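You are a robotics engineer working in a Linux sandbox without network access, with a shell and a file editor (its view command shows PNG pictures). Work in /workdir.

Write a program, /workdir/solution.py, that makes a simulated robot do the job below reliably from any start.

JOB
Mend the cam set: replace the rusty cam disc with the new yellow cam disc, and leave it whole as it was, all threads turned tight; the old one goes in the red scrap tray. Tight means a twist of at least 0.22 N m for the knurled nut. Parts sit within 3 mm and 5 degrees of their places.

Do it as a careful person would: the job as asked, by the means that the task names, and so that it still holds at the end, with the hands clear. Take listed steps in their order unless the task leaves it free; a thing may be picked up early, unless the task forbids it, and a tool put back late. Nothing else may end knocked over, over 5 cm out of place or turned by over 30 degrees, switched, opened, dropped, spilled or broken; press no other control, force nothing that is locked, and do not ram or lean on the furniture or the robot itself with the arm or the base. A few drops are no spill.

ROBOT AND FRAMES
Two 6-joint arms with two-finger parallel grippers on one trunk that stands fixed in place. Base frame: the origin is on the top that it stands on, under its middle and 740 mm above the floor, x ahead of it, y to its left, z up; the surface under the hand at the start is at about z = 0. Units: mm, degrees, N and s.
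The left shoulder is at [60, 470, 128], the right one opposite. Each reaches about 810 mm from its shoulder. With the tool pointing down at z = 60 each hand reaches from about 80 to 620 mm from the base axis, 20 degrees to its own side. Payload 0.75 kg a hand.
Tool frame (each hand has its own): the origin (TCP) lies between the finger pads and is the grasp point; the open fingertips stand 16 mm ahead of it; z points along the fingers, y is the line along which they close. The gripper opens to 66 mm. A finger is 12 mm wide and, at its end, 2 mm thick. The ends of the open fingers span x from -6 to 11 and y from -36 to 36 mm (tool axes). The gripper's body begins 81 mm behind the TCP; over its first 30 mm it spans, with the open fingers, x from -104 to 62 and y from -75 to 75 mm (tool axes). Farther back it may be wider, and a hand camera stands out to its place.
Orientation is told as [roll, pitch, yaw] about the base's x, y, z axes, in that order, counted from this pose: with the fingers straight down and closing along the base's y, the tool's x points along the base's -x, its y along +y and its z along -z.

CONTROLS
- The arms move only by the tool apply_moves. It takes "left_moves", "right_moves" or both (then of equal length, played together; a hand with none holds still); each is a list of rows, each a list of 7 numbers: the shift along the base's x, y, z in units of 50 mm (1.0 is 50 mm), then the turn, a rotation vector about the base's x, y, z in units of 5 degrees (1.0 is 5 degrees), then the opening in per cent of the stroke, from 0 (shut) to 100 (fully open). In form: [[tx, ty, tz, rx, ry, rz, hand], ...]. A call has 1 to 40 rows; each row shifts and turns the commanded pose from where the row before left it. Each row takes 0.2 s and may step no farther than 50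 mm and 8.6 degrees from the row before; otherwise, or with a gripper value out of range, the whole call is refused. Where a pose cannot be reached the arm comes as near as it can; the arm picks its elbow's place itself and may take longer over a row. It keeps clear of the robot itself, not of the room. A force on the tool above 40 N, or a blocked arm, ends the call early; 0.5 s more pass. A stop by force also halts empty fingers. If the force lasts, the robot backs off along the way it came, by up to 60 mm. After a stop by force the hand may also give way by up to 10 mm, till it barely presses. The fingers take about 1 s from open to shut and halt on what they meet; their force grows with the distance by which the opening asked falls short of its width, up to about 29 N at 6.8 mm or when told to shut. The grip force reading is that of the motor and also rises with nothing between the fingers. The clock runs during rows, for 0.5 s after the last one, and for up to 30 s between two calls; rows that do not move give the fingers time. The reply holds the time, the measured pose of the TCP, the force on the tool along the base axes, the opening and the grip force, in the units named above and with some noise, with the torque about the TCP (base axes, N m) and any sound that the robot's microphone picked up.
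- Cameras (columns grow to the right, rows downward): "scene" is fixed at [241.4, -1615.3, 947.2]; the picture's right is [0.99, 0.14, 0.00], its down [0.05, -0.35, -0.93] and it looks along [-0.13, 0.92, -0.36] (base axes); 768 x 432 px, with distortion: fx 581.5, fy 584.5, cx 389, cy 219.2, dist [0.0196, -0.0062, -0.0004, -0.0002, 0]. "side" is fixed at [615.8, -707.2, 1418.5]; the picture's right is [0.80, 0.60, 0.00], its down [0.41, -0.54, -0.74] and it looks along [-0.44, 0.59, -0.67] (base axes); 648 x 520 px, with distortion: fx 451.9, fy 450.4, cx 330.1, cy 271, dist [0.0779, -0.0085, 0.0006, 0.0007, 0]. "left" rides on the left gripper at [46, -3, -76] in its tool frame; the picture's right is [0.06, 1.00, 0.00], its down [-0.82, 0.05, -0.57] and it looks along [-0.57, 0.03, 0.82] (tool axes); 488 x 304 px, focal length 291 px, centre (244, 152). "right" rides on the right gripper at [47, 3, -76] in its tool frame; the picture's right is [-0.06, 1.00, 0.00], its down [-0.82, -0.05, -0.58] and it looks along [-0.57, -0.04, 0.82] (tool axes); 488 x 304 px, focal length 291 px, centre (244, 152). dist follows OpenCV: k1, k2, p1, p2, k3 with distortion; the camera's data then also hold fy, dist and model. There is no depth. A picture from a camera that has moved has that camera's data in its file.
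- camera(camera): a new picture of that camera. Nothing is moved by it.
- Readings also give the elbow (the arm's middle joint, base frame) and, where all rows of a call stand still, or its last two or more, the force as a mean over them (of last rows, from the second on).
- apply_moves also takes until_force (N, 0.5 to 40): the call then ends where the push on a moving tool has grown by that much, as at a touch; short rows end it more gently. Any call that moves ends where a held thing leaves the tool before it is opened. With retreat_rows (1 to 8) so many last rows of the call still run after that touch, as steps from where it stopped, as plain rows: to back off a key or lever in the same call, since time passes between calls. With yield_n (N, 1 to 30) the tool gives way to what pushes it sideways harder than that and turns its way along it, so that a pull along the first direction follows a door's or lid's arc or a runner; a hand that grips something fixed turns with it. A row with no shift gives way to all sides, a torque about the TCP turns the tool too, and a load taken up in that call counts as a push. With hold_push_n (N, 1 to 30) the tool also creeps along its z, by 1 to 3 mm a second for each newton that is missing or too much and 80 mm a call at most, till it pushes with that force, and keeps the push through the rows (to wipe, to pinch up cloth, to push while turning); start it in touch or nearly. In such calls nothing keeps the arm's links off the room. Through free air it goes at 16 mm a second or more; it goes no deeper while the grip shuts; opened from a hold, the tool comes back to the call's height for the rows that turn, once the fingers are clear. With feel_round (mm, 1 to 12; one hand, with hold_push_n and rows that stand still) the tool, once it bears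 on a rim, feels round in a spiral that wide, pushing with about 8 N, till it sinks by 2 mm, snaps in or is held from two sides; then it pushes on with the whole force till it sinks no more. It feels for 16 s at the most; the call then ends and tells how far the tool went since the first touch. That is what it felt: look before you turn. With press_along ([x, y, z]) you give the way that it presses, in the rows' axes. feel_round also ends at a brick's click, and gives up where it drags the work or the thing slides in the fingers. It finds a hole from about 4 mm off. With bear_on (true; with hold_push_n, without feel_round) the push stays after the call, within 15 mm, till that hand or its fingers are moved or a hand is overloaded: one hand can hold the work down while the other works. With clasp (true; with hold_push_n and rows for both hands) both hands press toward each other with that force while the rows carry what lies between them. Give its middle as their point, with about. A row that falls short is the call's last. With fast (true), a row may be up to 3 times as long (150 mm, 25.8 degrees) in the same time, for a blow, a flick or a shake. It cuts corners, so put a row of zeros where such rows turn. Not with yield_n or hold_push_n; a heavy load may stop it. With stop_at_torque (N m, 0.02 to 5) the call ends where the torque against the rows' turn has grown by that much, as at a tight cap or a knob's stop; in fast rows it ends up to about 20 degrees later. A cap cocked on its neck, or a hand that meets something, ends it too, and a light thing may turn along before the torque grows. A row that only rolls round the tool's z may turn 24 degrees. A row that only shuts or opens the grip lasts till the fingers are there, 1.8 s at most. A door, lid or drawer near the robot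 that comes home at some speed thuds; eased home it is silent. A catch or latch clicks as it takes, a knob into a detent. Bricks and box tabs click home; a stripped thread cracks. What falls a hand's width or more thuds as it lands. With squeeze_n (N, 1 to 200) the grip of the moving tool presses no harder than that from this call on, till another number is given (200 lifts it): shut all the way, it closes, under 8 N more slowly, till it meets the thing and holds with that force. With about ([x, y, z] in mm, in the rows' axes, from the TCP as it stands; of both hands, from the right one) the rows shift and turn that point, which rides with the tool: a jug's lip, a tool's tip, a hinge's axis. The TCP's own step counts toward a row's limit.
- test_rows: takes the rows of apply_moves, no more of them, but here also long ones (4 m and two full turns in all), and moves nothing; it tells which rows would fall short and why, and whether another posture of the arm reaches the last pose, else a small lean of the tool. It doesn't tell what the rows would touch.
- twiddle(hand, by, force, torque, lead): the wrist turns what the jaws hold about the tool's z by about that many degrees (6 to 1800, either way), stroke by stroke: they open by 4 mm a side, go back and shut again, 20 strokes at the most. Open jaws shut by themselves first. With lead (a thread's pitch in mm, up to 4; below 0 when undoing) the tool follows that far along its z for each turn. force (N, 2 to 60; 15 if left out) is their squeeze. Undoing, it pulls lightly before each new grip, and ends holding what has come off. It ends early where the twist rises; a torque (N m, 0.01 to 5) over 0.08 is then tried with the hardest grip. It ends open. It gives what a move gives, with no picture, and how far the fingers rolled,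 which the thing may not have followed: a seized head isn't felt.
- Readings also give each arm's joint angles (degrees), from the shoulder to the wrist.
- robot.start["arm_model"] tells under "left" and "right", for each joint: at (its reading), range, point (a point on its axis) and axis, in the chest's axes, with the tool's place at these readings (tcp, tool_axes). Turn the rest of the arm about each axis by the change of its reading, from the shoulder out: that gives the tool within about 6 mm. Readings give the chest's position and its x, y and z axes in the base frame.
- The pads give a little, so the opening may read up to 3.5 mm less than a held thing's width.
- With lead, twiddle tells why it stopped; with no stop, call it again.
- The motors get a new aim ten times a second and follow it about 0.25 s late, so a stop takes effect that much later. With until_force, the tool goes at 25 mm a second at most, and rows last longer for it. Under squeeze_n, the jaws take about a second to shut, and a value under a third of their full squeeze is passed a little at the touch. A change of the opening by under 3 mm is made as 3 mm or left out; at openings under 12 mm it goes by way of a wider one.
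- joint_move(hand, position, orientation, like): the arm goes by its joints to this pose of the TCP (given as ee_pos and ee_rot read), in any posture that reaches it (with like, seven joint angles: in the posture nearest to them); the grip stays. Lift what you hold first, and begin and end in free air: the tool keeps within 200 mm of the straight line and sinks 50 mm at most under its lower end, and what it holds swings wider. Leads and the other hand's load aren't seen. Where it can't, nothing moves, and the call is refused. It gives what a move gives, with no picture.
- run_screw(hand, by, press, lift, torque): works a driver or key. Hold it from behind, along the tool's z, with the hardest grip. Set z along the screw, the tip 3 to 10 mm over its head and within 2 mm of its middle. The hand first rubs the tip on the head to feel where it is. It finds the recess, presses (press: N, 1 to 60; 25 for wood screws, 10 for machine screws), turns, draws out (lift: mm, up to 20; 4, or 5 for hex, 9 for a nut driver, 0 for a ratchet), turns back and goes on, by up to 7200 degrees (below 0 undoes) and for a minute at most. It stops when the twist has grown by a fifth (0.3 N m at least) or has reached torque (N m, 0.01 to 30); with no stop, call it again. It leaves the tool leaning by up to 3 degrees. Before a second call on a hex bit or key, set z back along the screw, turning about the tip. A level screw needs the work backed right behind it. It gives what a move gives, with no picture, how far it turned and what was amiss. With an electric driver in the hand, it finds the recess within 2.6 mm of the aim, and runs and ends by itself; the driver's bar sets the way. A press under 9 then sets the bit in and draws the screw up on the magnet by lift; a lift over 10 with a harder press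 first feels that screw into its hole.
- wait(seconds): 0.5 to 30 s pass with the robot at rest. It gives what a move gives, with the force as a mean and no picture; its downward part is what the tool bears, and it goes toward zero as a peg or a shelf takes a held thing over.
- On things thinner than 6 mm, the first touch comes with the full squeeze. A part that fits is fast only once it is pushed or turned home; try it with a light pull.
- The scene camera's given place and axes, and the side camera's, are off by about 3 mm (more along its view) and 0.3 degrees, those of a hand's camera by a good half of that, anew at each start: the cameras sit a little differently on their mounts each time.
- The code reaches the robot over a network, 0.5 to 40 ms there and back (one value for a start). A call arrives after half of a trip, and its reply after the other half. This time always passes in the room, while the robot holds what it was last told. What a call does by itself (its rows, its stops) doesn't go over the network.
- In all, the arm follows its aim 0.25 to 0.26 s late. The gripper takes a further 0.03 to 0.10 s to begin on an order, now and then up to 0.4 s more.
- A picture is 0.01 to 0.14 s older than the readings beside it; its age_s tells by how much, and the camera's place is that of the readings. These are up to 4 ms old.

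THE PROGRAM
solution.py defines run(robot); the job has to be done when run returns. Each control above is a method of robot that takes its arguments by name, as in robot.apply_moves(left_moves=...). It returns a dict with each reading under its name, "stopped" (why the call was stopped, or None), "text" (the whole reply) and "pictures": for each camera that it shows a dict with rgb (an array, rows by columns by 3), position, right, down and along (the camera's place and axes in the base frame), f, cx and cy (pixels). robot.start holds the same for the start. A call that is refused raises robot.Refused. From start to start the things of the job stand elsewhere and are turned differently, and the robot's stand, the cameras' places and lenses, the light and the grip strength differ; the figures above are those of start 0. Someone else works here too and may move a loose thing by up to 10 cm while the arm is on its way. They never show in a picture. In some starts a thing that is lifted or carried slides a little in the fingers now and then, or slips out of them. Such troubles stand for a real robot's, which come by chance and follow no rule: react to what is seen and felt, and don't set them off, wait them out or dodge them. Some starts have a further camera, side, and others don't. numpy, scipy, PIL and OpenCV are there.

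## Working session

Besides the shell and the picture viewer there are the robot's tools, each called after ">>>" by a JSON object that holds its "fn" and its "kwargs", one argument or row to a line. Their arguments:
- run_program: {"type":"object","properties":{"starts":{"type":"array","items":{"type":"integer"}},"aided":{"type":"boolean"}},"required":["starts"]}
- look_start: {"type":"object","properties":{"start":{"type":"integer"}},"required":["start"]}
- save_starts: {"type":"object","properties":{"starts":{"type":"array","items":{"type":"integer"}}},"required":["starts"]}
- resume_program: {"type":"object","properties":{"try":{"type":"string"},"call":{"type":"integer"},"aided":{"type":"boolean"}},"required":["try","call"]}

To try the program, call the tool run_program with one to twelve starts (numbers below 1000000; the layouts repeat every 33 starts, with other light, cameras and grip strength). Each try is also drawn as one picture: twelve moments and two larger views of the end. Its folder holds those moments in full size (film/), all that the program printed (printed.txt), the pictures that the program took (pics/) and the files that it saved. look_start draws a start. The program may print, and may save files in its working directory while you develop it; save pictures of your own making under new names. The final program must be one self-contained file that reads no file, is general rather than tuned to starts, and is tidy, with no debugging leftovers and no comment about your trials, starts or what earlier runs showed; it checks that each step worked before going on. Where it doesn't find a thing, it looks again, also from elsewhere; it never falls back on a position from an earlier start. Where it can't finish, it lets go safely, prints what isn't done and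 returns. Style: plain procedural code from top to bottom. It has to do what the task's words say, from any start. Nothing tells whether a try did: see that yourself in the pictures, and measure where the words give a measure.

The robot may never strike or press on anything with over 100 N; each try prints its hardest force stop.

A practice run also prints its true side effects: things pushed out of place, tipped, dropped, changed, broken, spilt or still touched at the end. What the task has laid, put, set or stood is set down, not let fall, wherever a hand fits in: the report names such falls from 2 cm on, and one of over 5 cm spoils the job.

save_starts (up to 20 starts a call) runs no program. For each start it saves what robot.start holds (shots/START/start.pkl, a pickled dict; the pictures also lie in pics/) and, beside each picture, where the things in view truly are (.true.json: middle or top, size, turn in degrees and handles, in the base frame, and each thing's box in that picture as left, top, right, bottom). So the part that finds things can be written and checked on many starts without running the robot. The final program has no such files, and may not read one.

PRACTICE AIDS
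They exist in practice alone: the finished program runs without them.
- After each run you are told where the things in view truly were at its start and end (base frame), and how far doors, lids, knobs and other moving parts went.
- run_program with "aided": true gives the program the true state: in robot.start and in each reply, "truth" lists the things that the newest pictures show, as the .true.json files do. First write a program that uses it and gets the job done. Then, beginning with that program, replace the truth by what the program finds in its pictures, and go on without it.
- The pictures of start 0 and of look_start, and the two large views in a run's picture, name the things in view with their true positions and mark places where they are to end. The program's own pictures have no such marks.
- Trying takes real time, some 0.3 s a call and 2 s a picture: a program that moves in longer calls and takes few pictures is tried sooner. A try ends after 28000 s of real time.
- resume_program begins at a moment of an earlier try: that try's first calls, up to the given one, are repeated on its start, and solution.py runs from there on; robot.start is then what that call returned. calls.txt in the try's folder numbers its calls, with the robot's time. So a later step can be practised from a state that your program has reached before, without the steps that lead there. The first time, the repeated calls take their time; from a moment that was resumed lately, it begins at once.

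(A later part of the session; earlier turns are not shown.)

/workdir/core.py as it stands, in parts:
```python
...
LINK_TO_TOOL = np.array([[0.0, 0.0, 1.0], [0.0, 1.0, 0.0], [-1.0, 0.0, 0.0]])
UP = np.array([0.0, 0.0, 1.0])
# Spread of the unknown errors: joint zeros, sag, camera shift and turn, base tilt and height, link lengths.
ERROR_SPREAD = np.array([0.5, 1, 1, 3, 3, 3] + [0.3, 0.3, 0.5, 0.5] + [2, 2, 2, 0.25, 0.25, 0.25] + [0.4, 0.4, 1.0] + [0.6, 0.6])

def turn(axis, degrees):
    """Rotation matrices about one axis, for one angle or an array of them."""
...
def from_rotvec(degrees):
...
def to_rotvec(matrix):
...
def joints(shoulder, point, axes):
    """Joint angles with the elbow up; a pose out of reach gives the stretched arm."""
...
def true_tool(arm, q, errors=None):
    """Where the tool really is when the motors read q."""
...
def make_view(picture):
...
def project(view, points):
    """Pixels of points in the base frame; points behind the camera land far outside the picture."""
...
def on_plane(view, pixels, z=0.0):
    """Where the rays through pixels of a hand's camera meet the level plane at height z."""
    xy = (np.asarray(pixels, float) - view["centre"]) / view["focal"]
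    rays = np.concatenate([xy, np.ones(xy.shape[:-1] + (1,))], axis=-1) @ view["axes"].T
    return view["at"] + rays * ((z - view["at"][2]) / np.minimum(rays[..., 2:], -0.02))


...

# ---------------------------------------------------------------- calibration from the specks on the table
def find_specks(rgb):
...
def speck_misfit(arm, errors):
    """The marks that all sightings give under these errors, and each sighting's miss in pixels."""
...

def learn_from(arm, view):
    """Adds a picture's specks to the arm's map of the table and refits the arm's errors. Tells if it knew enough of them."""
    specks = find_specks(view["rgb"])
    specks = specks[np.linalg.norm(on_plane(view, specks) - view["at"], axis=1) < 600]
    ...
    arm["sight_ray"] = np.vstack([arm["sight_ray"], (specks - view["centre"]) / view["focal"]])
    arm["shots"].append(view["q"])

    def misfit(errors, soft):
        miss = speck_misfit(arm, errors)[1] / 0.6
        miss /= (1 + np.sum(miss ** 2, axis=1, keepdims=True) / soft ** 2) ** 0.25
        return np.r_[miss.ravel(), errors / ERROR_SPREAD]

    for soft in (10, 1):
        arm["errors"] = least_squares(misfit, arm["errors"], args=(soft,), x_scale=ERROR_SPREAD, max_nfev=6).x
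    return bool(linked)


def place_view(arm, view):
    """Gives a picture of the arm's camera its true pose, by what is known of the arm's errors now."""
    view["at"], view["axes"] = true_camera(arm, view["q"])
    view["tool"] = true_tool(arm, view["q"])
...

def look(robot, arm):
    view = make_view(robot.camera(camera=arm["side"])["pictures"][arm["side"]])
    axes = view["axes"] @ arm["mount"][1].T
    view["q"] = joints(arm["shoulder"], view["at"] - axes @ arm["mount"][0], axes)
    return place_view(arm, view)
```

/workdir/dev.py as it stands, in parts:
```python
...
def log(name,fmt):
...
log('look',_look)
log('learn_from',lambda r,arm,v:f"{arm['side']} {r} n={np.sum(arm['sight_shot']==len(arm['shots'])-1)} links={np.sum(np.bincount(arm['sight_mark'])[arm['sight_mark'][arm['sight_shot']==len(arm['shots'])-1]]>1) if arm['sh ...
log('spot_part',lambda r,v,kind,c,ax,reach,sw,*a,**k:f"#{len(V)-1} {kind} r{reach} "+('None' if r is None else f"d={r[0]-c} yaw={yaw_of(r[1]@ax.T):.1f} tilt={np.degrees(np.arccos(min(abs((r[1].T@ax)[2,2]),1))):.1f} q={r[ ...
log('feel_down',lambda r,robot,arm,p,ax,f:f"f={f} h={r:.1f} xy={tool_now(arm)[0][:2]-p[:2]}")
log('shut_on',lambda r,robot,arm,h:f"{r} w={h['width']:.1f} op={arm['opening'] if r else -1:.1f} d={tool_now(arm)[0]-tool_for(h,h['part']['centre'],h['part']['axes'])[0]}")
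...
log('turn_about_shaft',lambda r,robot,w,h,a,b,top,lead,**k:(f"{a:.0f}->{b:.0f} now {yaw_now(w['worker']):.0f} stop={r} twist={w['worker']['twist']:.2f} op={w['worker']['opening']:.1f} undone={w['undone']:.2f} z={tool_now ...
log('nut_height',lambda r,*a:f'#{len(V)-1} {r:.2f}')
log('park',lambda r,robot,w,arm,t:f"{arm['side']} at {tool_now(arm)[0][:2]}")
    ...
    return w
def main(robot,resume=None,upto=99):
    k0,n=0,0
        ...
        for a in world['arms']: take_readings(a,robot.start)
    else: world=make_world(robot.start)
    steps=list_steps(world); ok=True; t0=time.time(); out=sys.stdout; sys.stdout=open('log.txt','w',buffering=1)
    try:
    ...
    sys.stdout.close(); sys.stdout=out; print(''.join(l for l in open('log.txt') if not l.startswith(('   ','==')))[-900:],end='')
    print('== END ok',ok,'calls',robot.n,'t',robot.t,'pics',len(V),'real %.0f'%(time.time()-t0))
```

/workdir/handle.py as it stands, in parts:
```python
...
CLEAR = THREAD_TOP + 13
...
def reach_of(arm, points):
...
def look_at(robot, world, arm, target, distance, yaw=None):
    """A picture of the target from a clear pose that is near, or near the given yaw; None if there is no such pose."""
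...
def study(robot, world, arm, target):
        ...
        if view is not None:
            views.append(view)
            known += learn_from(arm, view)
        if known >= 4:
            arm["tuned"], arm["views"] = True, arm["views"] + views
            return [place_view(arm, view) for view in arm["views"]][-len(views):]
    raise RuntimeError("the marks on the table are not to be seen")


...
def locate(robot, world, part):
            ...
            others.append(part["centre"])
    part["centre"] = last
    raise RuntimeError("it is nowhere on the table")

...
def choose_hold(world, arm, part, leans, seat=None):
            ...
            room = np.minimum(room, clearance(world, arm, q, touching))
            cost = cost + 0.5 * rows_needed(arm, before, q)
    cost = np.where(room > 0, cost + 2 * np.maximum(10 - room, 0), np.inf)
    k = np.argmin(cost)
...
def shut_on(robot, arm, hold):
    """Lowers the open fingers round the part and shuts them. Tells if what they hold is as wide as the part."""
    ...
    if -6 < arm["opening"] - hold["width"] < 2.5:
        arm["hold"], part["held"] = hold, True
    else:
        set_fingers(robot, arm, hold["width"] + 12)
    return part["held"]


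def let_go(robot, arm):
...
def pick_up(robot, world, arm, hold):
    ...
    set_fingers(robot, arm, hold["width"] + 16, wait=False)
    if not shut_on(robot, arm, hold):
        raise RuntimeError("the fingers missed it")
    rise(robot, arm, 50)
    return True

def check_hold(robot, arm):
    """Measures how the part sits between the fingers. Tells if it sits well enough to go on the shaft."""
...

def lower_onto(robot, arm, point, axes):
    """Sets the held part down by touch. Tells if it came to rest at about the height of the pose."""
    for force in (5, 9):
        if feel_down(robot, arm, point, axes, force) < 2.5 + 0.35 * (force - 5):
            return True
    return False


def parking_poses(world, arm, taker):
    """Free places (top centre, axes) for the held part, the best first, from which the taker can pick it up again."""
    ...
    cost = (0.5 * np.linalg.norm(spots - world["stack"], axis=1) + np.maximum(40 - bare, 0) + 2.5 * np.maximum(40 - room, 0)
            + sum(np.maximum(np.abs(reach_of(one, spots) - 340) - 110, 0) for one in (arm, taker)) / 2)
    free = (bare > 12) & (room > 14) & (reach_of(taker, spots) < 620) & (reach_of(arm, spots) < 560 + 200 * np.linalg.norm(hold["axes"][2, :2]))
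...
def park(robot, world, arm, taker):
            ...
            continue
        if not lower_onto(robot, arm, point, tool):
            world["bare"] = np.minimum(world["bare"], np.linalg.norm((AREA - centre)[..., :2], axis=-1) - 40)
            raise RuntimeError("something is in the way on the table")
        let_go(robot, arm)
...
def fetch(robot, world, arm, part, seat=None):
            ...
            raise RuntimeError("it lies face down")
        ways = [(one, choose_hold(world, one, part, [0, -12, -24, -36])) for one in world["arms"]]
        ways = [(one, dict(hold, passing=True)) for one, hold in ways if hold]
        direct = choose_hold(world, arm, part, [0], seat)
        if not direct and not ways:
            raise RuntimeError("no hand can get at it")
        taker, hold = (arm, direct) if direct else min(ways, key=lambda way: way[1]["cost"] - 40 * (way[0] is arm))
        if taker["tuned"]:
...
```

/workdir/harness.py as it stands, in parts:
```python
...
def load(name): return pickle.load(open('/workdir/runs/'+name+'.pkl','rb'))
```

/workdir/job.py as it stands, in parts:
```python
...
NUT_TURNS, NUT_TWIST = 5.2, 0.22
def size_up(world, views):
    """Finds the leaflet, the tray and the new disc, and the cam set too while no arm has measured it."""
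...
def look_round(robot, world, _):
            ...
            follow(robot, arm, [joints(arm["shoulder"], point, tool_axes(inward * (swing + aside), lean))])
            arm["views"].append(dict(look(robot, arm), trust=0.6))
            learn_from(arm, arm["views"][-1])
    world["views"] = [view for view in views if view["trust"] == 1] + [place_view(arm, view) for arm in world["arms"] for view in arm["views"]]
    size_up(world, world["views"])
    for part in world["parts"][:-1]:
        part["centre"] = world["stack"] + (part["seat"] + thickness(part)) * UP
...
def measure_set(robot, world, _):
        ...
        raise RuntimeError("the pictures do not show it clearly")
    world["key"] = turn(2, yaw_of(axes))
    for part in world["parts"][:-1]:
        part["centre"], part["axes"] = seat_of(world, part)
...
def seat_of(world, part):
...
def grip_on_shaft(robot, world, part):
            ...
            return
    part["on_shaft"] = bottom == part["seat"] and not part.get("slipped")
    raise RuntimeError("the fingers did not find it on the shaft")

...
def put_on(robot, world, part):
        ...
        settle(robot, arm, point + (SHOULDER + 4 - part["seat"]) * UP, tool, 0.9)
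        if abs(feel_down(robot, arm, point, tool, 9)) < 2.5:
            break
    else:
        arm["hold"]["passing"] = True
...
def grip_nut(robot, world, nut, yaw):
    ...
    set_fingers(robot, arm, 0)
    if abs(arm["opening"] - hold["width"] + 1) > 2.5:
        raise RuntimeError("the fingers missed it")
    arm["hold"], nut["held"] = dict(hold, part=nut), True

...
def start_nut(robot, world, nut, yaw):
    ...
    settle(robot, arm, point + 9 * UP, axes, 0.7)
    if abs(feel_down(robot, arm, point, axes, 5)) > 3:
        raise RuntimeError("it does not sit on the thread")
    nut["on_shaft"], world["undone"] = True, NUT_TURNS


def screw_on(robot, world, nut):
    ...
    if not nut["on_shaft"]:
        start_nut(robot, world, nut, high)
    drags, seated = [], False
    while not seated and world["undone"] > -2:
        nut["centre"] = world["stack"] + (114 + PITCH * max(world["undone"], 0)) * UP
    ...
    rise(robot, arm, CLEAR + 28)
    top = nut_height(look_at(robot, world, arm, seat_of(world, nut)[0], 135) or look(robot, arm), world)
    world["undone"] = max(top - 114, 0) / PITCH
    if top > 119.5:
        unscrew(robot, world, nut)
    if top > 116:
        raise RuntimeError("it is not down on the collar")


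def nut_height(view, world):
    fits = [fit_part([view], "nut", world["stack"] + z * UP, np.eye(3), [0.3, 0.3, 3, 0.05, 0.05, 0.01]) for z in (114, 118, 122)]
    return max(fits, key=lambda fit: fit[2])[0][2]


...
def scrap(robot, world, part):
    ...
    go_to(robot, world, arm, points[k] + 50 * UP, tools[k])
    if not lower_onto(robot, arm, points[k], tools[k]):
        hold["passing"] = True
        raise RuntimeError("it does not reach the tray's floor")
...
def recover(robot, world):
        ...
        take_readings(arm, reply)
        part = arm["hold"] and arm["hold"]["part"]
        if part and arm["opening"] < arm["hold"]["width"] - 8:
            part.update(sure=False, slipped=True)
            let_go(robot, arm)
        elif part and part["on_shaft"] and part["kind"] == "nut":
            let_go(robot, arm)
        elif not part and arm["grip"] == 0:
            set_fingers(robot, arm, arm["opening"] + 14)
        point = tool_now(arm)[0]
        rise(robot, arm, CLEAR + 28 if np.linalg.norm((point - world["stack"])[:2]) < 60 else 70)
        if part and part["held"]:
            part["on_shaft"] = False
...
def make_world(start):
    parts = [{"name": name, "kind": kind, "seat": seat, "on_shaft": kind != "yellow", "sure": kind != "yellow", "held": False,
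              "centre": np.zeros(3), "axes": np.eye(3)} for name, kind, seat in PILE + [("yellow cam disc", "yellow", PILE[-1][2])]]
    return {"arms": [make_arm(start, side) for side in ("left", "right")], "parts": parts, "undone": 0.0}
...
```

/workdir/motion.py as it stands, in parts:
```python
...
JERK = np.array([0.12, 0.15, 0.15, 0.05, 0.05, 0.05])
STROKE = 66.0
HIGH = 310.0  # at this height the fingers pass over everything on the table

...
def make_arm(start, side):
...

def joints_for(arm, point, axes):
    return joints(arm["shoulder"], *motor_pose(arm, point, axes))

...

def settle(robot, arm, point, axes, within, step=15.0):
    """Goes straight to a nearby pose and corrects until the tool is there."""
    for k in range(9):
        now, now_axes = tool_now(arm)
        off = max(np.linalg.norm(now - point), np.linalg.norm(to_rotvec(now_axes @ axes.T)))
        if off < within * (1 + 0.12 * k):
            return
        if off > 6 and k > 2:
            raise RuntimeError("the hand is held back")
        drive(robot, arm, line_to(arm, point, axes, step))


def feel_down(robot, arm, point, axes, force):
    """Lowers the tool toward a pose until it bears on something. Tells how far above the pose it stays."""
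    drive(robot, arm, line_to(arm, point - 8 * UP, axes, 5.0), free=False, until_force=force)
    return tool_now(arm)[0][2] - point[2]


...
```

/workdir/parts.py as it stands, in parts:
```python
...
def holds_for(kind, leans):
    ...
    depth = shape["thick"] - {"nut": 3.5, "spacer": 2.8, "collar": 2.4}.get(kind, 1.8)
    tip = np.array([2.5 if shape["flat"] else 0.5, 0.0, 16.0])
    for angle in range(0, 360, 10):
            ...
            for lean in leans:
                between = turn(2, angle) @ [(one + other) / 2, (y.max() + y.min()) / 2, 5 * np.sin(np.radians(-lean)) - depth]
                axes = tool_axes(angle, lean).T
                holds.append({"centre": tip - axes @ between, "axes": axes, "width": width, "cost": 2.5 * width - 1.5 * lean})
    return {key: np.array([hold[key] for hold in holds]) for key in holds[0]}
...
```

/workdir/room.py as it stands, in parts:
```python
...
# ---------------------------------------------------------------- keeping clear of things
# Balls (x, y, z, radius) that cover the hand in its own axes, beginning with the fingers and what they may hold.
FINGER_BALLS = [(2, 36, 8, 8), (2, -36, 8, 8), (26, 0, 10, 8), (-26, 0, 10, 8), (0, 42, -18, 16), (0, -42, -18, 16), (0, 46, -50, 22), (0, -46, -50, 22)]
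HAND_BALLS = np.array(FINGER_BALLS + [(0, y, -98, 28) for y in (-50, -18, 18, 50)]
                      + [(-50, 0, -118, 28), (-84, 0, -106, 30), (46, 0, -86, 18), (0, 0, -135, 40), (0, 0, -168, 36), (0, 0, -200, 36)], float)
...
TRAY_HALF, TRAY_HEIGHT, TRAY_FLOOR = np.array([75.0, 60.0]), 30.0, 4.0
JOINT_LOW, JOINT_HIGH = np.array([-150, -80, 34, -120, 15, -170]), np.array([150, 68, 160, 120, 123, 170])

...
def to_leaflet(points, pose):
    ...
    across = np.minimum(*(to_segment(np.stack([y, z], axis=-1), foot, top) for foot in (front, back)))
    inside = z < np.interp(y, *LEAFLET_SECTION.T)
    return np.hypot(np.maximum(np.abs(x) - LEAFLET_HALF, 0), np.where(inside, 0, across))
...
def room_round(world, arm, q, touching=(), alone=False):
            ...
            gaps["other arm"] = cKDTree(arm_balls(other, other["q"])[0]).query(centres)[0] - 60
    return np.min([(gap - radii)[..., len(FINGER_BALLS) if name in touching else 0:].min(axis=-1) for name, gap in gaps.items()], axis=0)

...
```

```bash
cd /workdir && mkdir -p bak && cp core.py parts.py room.py motion.py survey.py handle.py job.py bak/ && python - <<'EOF'
import sys; sys.path.insert(0,'tmp')
from sub import sub
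sub('core.py',
('''UP = np.array([0.0, 0.0, 1.0])
''','''UP = np.array([0.0, 0.0, 1.0])
STROKE, FINGERTIP, TIP_GAP = 66.0, 16.0, 65.6
'''),
('''    """Where the rays through pixels of a hand's camera meet the level plane at height z."""''','''    """Where the rays through pixels of a hand's camera meet the plane at z."""'''),
('''# ---------------------------------------------------------------- calibration from the specks on the table''','''# ---------------------------------------------------------------- calibration from the specks on the table and the fingertips'''),
('''def learn_from(arm, view):
    """Adds a picture's specks to the arm's map of the table and refits the arm's errors. Tells if it knew enough of them."""
''','''def in_tool_frame(arm, view, errors):
    return dict(view, at=arm["mount"][0] + errors[10:13], axes=from_rotvec(errors[13:16]) @ arm["mount"][1])


def find_fingertips(arm, view):
    """Pixels on the inner edges of the open fingertips, from the mean of the arm's pictures."""
    light, tips = cv2.GaussianBlur(np.mean([one["rgb"] for one in arm["views"]], axis=(0, 3)).astype(np.float32), (0, 0), 0.8), []
    for side in (1, -1):
        across = [[(x, side * y, FINGERTIP) for y in np.arange(26, 40, 0.05)] for x in (1.5, 2.75, 4)]
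        uv = project(in_tool_frame(arm, view, arm["errors"]), across).astype(np.float32)
        shade = cv2.remap(light, uv[..., 0], uv[..., 1], cv2.INTER_LINEAR).mean(axis=0)
        k = np.argmax((shade[6:-30] - shade[30:-6]) / (shade[30:-6] + 30))
        tips.append(uv[1, k + 6 + np.argmin(np.abs(shade[k + 6:k + 31] - (shade[k] + shade[k + 36]) / 2))])
    return np.array(tips)


def learn_from(arm, view):
    """Adds a picture's specks to the arm's map of the table and refits the arm's errors. Tells if it knew enough of them."""
    arm["views"].append(view)
'''),
('''    arm["shots"].append(view["q"])

    def misfit(errors, soft):
        miss = speck_misfit(arm, errors)[1] / 0.6
        miss /= (1 + np.sum(miss ** 2, axis=1, keepdims=True) / soft ** 2) ** 0.25
        return np.r_[miss.ravel(), errors / ERROR_SPREAD]

    for soft in (10, 1):
        arm["errors"] = least_squares(misfit, arm["errors"], args=(soft,), x_scale=ERROR_SPREAD, max_nfev=6).x
    return bool(linked)
''','''    arm["shots"].append(view["q"])
    tips = find_fingertips(arm, view)

    def misfit(errors, soft):
        miss = speck_misfit(arm, errors)[1] / 0.3
        miss /= (1 + np.sum(miss ** 2, axis=1, keepdims=True) / soft ** 2) ** 0.25
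        gap = np.ptp(on_plane(in_tool_frame(arm, view, errors), tips, FINGERTIP)[:, 1])
        return np.r_[miss.ravel(), np.arcsinh((gap - TIP_GAP) / 0.25), errors / ERROR_SPREAD]

    for soft in (20, 1):
        arm["errors"] = least_squares(misfit, arm["errors"], args=(soft,), x_scale=ERROR_SPREAD, max_nfev=6).x
    for one in arm["views"]:
        place_view(arm, one)
    return bool(linked)
'''),
('''    return view["at"] + rays * ((z - view["at"][2]) / np.minimum(rays[..., 2:], -0.02))''',
 '''    rise = z - view["at"][2]
    return view["at"] + rays * abs(rise) / np.maximum(np.sign(rise) * rays[..., 2:], 0.02)'''),
('''

def look(robot, arm):
    view = make_view(robot.camera(camera=arm["side"])["pictures"][arm["side"]])
    axes = view["axes"] @ arm["mount"][1].T
    view["q"] = joints(arm["shoulder"], view["at"] - axes @ arm["mount"][0], axes)
    return place_view(arm, view)
''',''),
)
sub('parts.py',
('tip = np.array([2.5 if shape["flat"] else 0.5, 0.0, 16.0])','tip = np.array([2.5 if shape["flat"] else 0.5, 0.0, FINGERTIP])'),
('5 * np.sin(np.radians(-lean)) - depth','5 * np.sin(np.radians(abs(lean))) - depth'),
('2.5 * width - 1.5 * lean','2.5 * width + 1.5 * abs(lean)'),
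)
sub('room.py',
('''# Balls (x, y, z, radius) that cover the hand in its own axes, beginning with the fingers and what they may hold.
FINGER_BALLS = [(2, 36, 8, 8), (2, -36, 8, 8), (26, 0, 10, 8), (-26, 0, 10, 8), (0, 42, -18, 16), (0, -42, -18, 16), (0, 46, -50, 22), (0, -46, -50, 22)]
''','''# Balls (x, y, z, radius) that cover the hand in its own axes, beginning with what it may hold and the fingers.
HELD_BALLS = [(26, 0, 10, 8), (-26, 0, 10, 8)]
FINGER_BALLS = HELD_BALLS + [(2, 36, 8, 8), (2, -36, 8, 8), (0, 42, -18, 16), (0, -42, -18, 16), (0, 46, -50, 22), (0, -46, -50, 22)]
'''),
('np.array([-150, -80, 34, -120, 15, -170]), np.array([150, 68, 160, 120, 123, 170])','np.array([-150, -80, 46, -120, 15, -170]), np.array([150, 68, 164, 120, 123, 170])'),
('inside = z < np.interp(y, *LEAFLET_SECTION.T)','inside = np.abs(z) < np.interp(y, *LEAFLET_SECTION.T)'),
('''    return np.min([(gap - radii)[..., len(FINGER_BALLS) if name in touching else 0:].min(axis=-1) for name, gap in gaps.items()], axis=0)''',
'''    first = 0 if arm["hold"] else len(HELD_BALLS)
    return np.min([(gap - radii)[..., len(FINGER_BALLS) if name in touching else first:].min(axis=-1) for name, gap in gaps.items()], axis=0)'''),
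)
sub('motion.py',
('STROKE = 66.0\n',''),
('''def joints_for(arm, point, axes):
''','''def look(robot, arm):
    """A picture from the hand's camera, once the arm has come to rest."""
    take_readings(arm, robot.wait(seconds=0.5))
    view = make_view(robot.camera(camera=arm["side"])["pictures"][arm["side"]])
    axes = view["axes"] @ arm["mount"][1].T
    view["q"] = joints(arm["shoulder"], view["at"] - axes @ arm["mount"][0], axes)
    return place_view(arm, view)


def joints_for(arm, point, axes):
'''),
('''def settle(robot, arm, point, axes, within, step=15.0):
    """Goes straight to a nearby pose and corrects until the tool is there."""
    for k in range(9):
        now, now_axes = tool_now(arm)
        off = max(np.linalg.norm(now - point), np.linalg.norm(to_rotvec(now_axes @ axes.T)))
        if off < within * (1 + 0.12 * k):
            return
        if off > 6 and k > 2:
            raise RuntimeError("the hand is held back")
        drive(robot, arm, line_to(arm, point, axes, step))


def feel_down(robot, arm, point, axes, force):
    """Lowers the tool toward a pose until it bears on something. Tells how far above the pose it stays."""
    drive(robot, arm, line_to(arm, point - 8 * UP, axes, 5.0), free=False, until_force=force)
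    return tool_now(arm)[0][2] - point[2]
''','''def nudge(arm, point, axes):
    """A small step toward a pose. The big joints move by jerks, so they keep still where the wrist can make up for them."""
    points, turns = true_tool(arm, arm["q"] + np.vstack([np.zeros(6), np.eye(6)]))
    poses = np.c_[points - point, 1.2 * to_rotvec(turns @ axes.T)]
    miss, slopes, found = poses[0], (poses[1:] - poses[0]).T, []
    for used in np.c_[list(np.ndindex(2, 2, 2)), np.ones((8, 3))]:
        step = np.linalg.lstsq(slopes * used, -miss, rcond=None)[0]
        found.append((np.sum((slopes @ step + miss) ** 2) + np.sum((slopes * used * JERK) ** 2), *step))
    return arm["q"] + [min(found)[1:]]


def settle(robot, arm, point, axes, within):
    """Goes straight to a nearby pose and corrects until the tool is there."""
    for k in range(11):
        now, now_axes = tool_now(arm)
        off, twisted = np.linalg.norm(now - point), np.linalg.norm(to_rotvec(now_axes @ axes.T))
        if max(off, 0.6 * twisted) < within * (1 + 0.18 * k):
            return
        if off > 6 and k > 3:
            break
        drive(robot, arm, line_to(arm, point, axes) if off > 16 or twisted > 8 else nudge(arm, point, axes), rest=1)
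    raise RuntimeError("the hand is held back")


def feel_down(robot, arm, point, force):
    """Lowers the tool toward a point until it bears on something. Tells how far above the point it stays."""
    drive(robot, arm, line_to(arm, point - 8 * UP, tool_now(arm)[1], 5.0), free=False, until_force=force)
    return tool_now(arm)[0][2] - point[2]


def lower_onto(robot, arm, point):
    """Sets the held part down by touch; an early stop may be the joints' friction, so it feels again more firmly."""
    gap = feel_down(robot, arm, point, 5)
    return gap if gap < 2.5 else feel_down(robot, arm, point, 8)
'''),
)
sub('handle.py',
('''            views.append(view)
            known += learn_from(arm, view)
        if known >= 4:
            arm["tuned"], arm["views"] = True, arm["views"] + views
            return [place_view(arm, view) for view in arm["views"]][-len(views):]
''','''            views.append(view)
            known += learn_from(arm, view)
        if known >= 4:
            arm["tuned"] = True
            return views
'''),
('''    part["centre"] = last
    raise RuntimeError("it is nowhere on the table")''','''    part.update(centre=last, on_shaft=part["slipped"])
    raise RuntimeError("it is nowhere on the table")'''),
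('''            cost = cost + 0.5 * rows_needed(arm, before, q)
''','''            cost = cost + 0.5 * rows_needed(arm, before, q) + np.maximum(62 - q[:, 2], 0)
'''),
('''        arm["hold"], part["held"] = hold, True
    else:
        set_fingers(robot, arm, hold["width"] + 12)
    return part["held"]''','''        arm["hold"], part["held"] = hold, True
    else:
        if arm["opening"] < 8:
            rise(robot, arm, point[2] + 25)
        set_fingers(robot, arm, hold["width"] + 12)
    return part["held"]'''),
('''    if not shut_on(robot, arm, hold):
        raise RuntimeError("the fingers missed it")
    rise(robot, arm, 50)''','''    if not shut_on(robot, arm, hold):
        part["sure"] = False
        raise RuntimeError("the fingers missed it")
    rise(robot, arm, 50)'''),
('''def lower_onto(robot, arm, point, axes):
    """Sets the held part down by touch. Tells if it came to rest at about the height of the pose."""
    for force in (5, 9):
        if feel_down(robot, arm, point, axes, force) < 2.5 + 0.35 * (force - 5):
            return True
    return False


''',''),
('np.abs(reach_of(one, spots) - 340) - 110, 0)','np.abs(reach_of(one, spots) - 375) - 85, 0)'),
('''        if not lower_onto(robot, arm, point, tool):
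            world["bare"] = np.minimum(world["bare"], np.linalg.norm((AREA - centre)[..., :2], axis=-1) - 40)
''','''        if lower_onto(robot, arm, point) > 6.5:
            world["bare"] = np.minimum(world["bare"], np.linalg.norm((AREA - centre)[..., :2], axis=-1) - 40)
            rise(robot, arm, 70)
            check_hold(robot, arm)
'''),
('[0, -12, -24, -36])) for one','[0, -12, -24, -36, 12, 24])) for one'),
('''        if not direct and not ways:
''','''        if not direct and not ways:
            part["sure"] = False
'''),
)
sub('job.py',
('''            arm["views"].append(dict(look(robot, arm), trust=0.6))
            learn_from(arm, arm["views"][-1])
    world["views"] = [view for view in views if view["trust"] == 1] + [place_view(arm, view) for arm in world["arms"] for view in arm["views"]]
''','''            learn_from(arm, look(robot, arm))
    world["views"] = [view for view in views if view["trust"] == 1] + [dict(view, trust=0.6) for arm in world["arms"] for view in arm["views"]]
'''),
('''    world["key"] = turn(2, yaw_of(axes))
''','''    world["key"], world["nut top"] = turn(2, yaw_of(axes)), top[2]
'''),
('''    size_up(world, world["views"])
    world["bare"]''','''    size_up(world, [view for view in world["views"] if view["trust"] == 1] + [dict(view, trust=0.6) for one in world["arms"] for view in one["views"]])
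    world["bare"]'''),
('''    part["on_shaft"] = bottom == part["seat"] and not part.get("slipped")
''','''    part["on_shaft"] = not part["slipped"]
'''),
('''        if abs(feel_down(robot, arm, point, tool, 9)) < 2.5:
            break
''','''        gap = feel_down(robot, arm, point, 9)
        if 2.5 < gap < SHOULDER - 8 - part["seat"]:
            gap = feel_down(robot, arm, point, 9)
        if abs(gap) < 2.5:
            break
'''),
('''    if abs(arm["opening"] - hold["width"] + 1) > 2.5:
''','''    if abs(arm["opening"] - hold["width"] + 1) > 2.5:
        nut["on_shaft"] = not nut["slipped"]
'''),
('''    if abs(feel_down(robot, arm, point, axes, 5)) > 3:
''','''    if abs(lower_onto(robot, arm, point)) > 3:
'''),
('''    nut["on_shaft"], world["undone"] = True, NUT_TURNS
''','''    nut.update(on_shaft=True, slipped=False)
'''),
('''        start_nut(robot, world, nut, high)
    drags, seated = [], False
''','''        start_nut(robot, world, nut, high)
    world["undone"], drags, seated = min(world["undone"], NUT_TURNS), [], False
'''),
('''    top = nut_height(look_at(robot, world, arm, seat_of(world, nut)[0], 135) or look(robot, arm), world)
    world["undone"] = max(top - 114, 0) / PITCH
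    if top > 119.5:
        unscrew(robot, world, nut)
    if top > 116:
        raise RuntimeError("it is not down on the collar")


def nut_height(view, world):
    fits = [fit_part([view], "nut", world["stack"] + z * UP, np.eye(3), [0.3, 0.3, 3, 0.05, 0.05, 0.01]) for z in (114, 118, 122)]
    return max(fits, key=lambda fit: fit[2])[0][2]
''','''    gap = nut_gap(robot, world, (low + high) / 2)
    world["undone"] = max(gap, 0) / PITCH
    if gap > 5.5:
        unscrew(robot, world, nut)
    if gap > 2:
        raise RuntimeError("it is not down on the collar")


def nut_gap(robot, world, yaw):
    """How much higher than at first the nut stands, as seen from two sides."""
    arm, top = world["worker"], world["stack"] + world["nut top"] * UP
    views = [look_at(robot, world, arm, top, 160, yaw + aside) or look(robot, arm) for aside in (-70, 70)]
    fits = [fit_part(views, "nut", top + gap * UP, np.eye(3), [0.5, 0.5, 3, 0.05, 0.05, 0.01]) for gap in (0, 4, 8)]
    return max(fits, key=lambda fit: fit[2])[0][2] - top[2]
'''),
('''    if not lower_onto(robot, arm, points[k], tools[k]):
''','''    if lower_onto(robot, arm, points[k]) > 8:
'''),
('''        part = arm["hold"] and arm["hold"]["part"]
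        if part and arm["opening"] < arm["hold"]["width"] - 8:
            part.update(sure=False, slipped=True)
            let_go(robot, arm)
''','''        part = arm["hold"] and arm["hold"]["part"]
        aside = np.linalg.norm((tool_now(arm)[0] - world["stack"])[:2])
        if part and arm["opening"] < arm["hold"]["width"] - 8:
            part.update(sure=False, slipped=True, on_shaft=aside < 22)
            let_go(robot, arm)
'''),
('''        point = tool_now(arm)[0]
        rise(robot, arm, CLEAR + 28 if np.linalg.norm((point - world["stack"])[:2]) < 60 else 70)
''','''        rise(robot, arm, CLEAR + 28 if aside < 60 else 70)
'''),
('"held": False,\n              "centre"','"held": False,\n              "slipped": False, "centre"'),
)
sub('dev.py',
("lambda r,robot,arm,p,ax,f:f","lambda r,robot,arm,p,f:f"),
("log('nut_height'","log('nut_gap'"),
("e={arm['errors'][:6]}\")","e={arm['errors'][:6]} {arm['errors'][10:13]}\")"),
("    else: world=make_world(robot.start)\n","    else:\n        if no_side: robot.start['pictures'].pop('side',None)\n        world=make_world(robot.start)\n"),
("def main(robot,resume=None,upto=99):","def main(robot,resume=None,upto=99,no_side=False):"),
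)
EOF
cat > tmp/recal.py <<'EOF'
import sys,pickle; sys.path.insert(0,'/workdir')
from harness import *; from job import *
for run in sys.argv[1:]:
    w,n=load(run+'/end'); st=pickle.load(open('/workdir/shots/%s/start.pkl'%run.split('start')[1],'rb')); V=[v for v in load(run+'/views') if v['step']<2]
    if run[:3]=='020': V=V[1::2]
    arm=make_arm(st,w['worker']['side'])
    for v in V:
        if v['side']==arm['side']: r=learn_from(arm,place_view(arm,v)); 
    tips=find_fingertips(arm,v); print(run,arm['errors'],np.ptp(on_plane(in_tool_frame(arm,v,arm['errors']),tips,16)[:,1]))
    views=arm['views'][4:]; _,top,ax=match_shape(views,'nut',w['stack']+114*UP,np.eye(3),20,[0]); print('  ',fit_part(views,'nut',top,ax,[3,3,1,.05,.05,.01])[0])
EOF
python tmp/recal.py 020_start12 020_start8 019_start14 019_start27; grep -n "size_up" job.py; time python tmp/plan.py 12 8 25 26 27 29
```

```text
020_start12 [-0.   -0.09 -0.11  0.99  2.55  1.45  0.01 -0.    0.05 -0.16 -0.35 -1.14 -0.38 -0.02  0.13  0.02  0.28  0.24  0.23 -0.02  0.01] 65.60000133301284
   [337.92 -62.03 113.02]
020_start8 [ 0.    0.16 -0.08 -1.43  1.51 -2.06 -0.05 -0.03  0.12  0.05  1.63  0.31 -4.56 -0.01  0.12 -0.02 -0.16 -0.06  0.48 -0.18  0.15] 65.55000167833995
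   [ 188.86 -167.19  113.19]
019_start14 [-0.    0.49 -0.1  -0.03  2.35  0.27 -0.17 -0.32 -0.14  0.21  0.33 -1.41  1.17  0.08 -0.24  0.02  0.06 -0.04  0.03 -0.19  0.24] 65.70000302591228
   [ 99.7  -33.96 113.44]
019_start27 [ 0.    0.22 -0.39  1.98  1.28 -0.03 -0.02 -0.11 -0.16  0.2  -2.22  0.54  0.13 -0.02 -0.26 -0.01  0.15  0.23  0.44 -0.66  0.71] 65.65000159683677
   [322.31  77.13 112.31]
9:def size_up(world, views):
31:    size_up(world, views)
41:    size_up(world, world["views"])
64:    size_up(world, [view for view in world["views"] if view["trust"] == 1] + [dict(view, trust=0.6) for one in world["arms"] for view in one["views"]])
12 right stroke 300.0 room 23 far 412 ['relay yellow by right lean 24', 'relay rusty by right lean 0', 'tray left 23'] 4s
8 right stroke 300.0 room 23 far 236 ['tray right 22'] 3s
25 left stroke 300.0 room 23 far 435 ['relay yellow by left lean 12', 'tray left 22'] 5s
26 right stroke 300.0 room 16 far 308 ['relay yellow by right lean 12', 'relay rusty by right lean 0', 'tray left 22'] 4s
27 left stroke 300.0 room 23 far 209 ['relay yellow by left lean 12', 'relay rusty by left lean 0', 'tray right 22'] 3s
29 right stroke 300.0 room 22 far 235 ['relay yellow by left lean 0', 'relay yellow by right lean 12', 'relay rusty by right lean 0', 'tray left 21'] 3s
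real	0m21.623s
user	0m21.250s
sys	0m0.556s
```

```bash
cd /workdir; cat > solution.py <<'EOF'
import sys; sys.path.insert(0,'/workdir')
from dev import main
def run(robot): main(robot,no_side=int(abs(robot.start['left_ee_pos'][0])*10)%2==0)
EOF
cp solution.py tmp/stub.py; sed -i "s/    steps=list_steps(world); ok=True/    S['cams']=list(robot.start['pictures']); steps=list_steps(world); ok=True/; s/print('== END ok',ok,/print('== END ok',ok,'side' in S['cams'],/" dev.py
```

```text
(no output)
```

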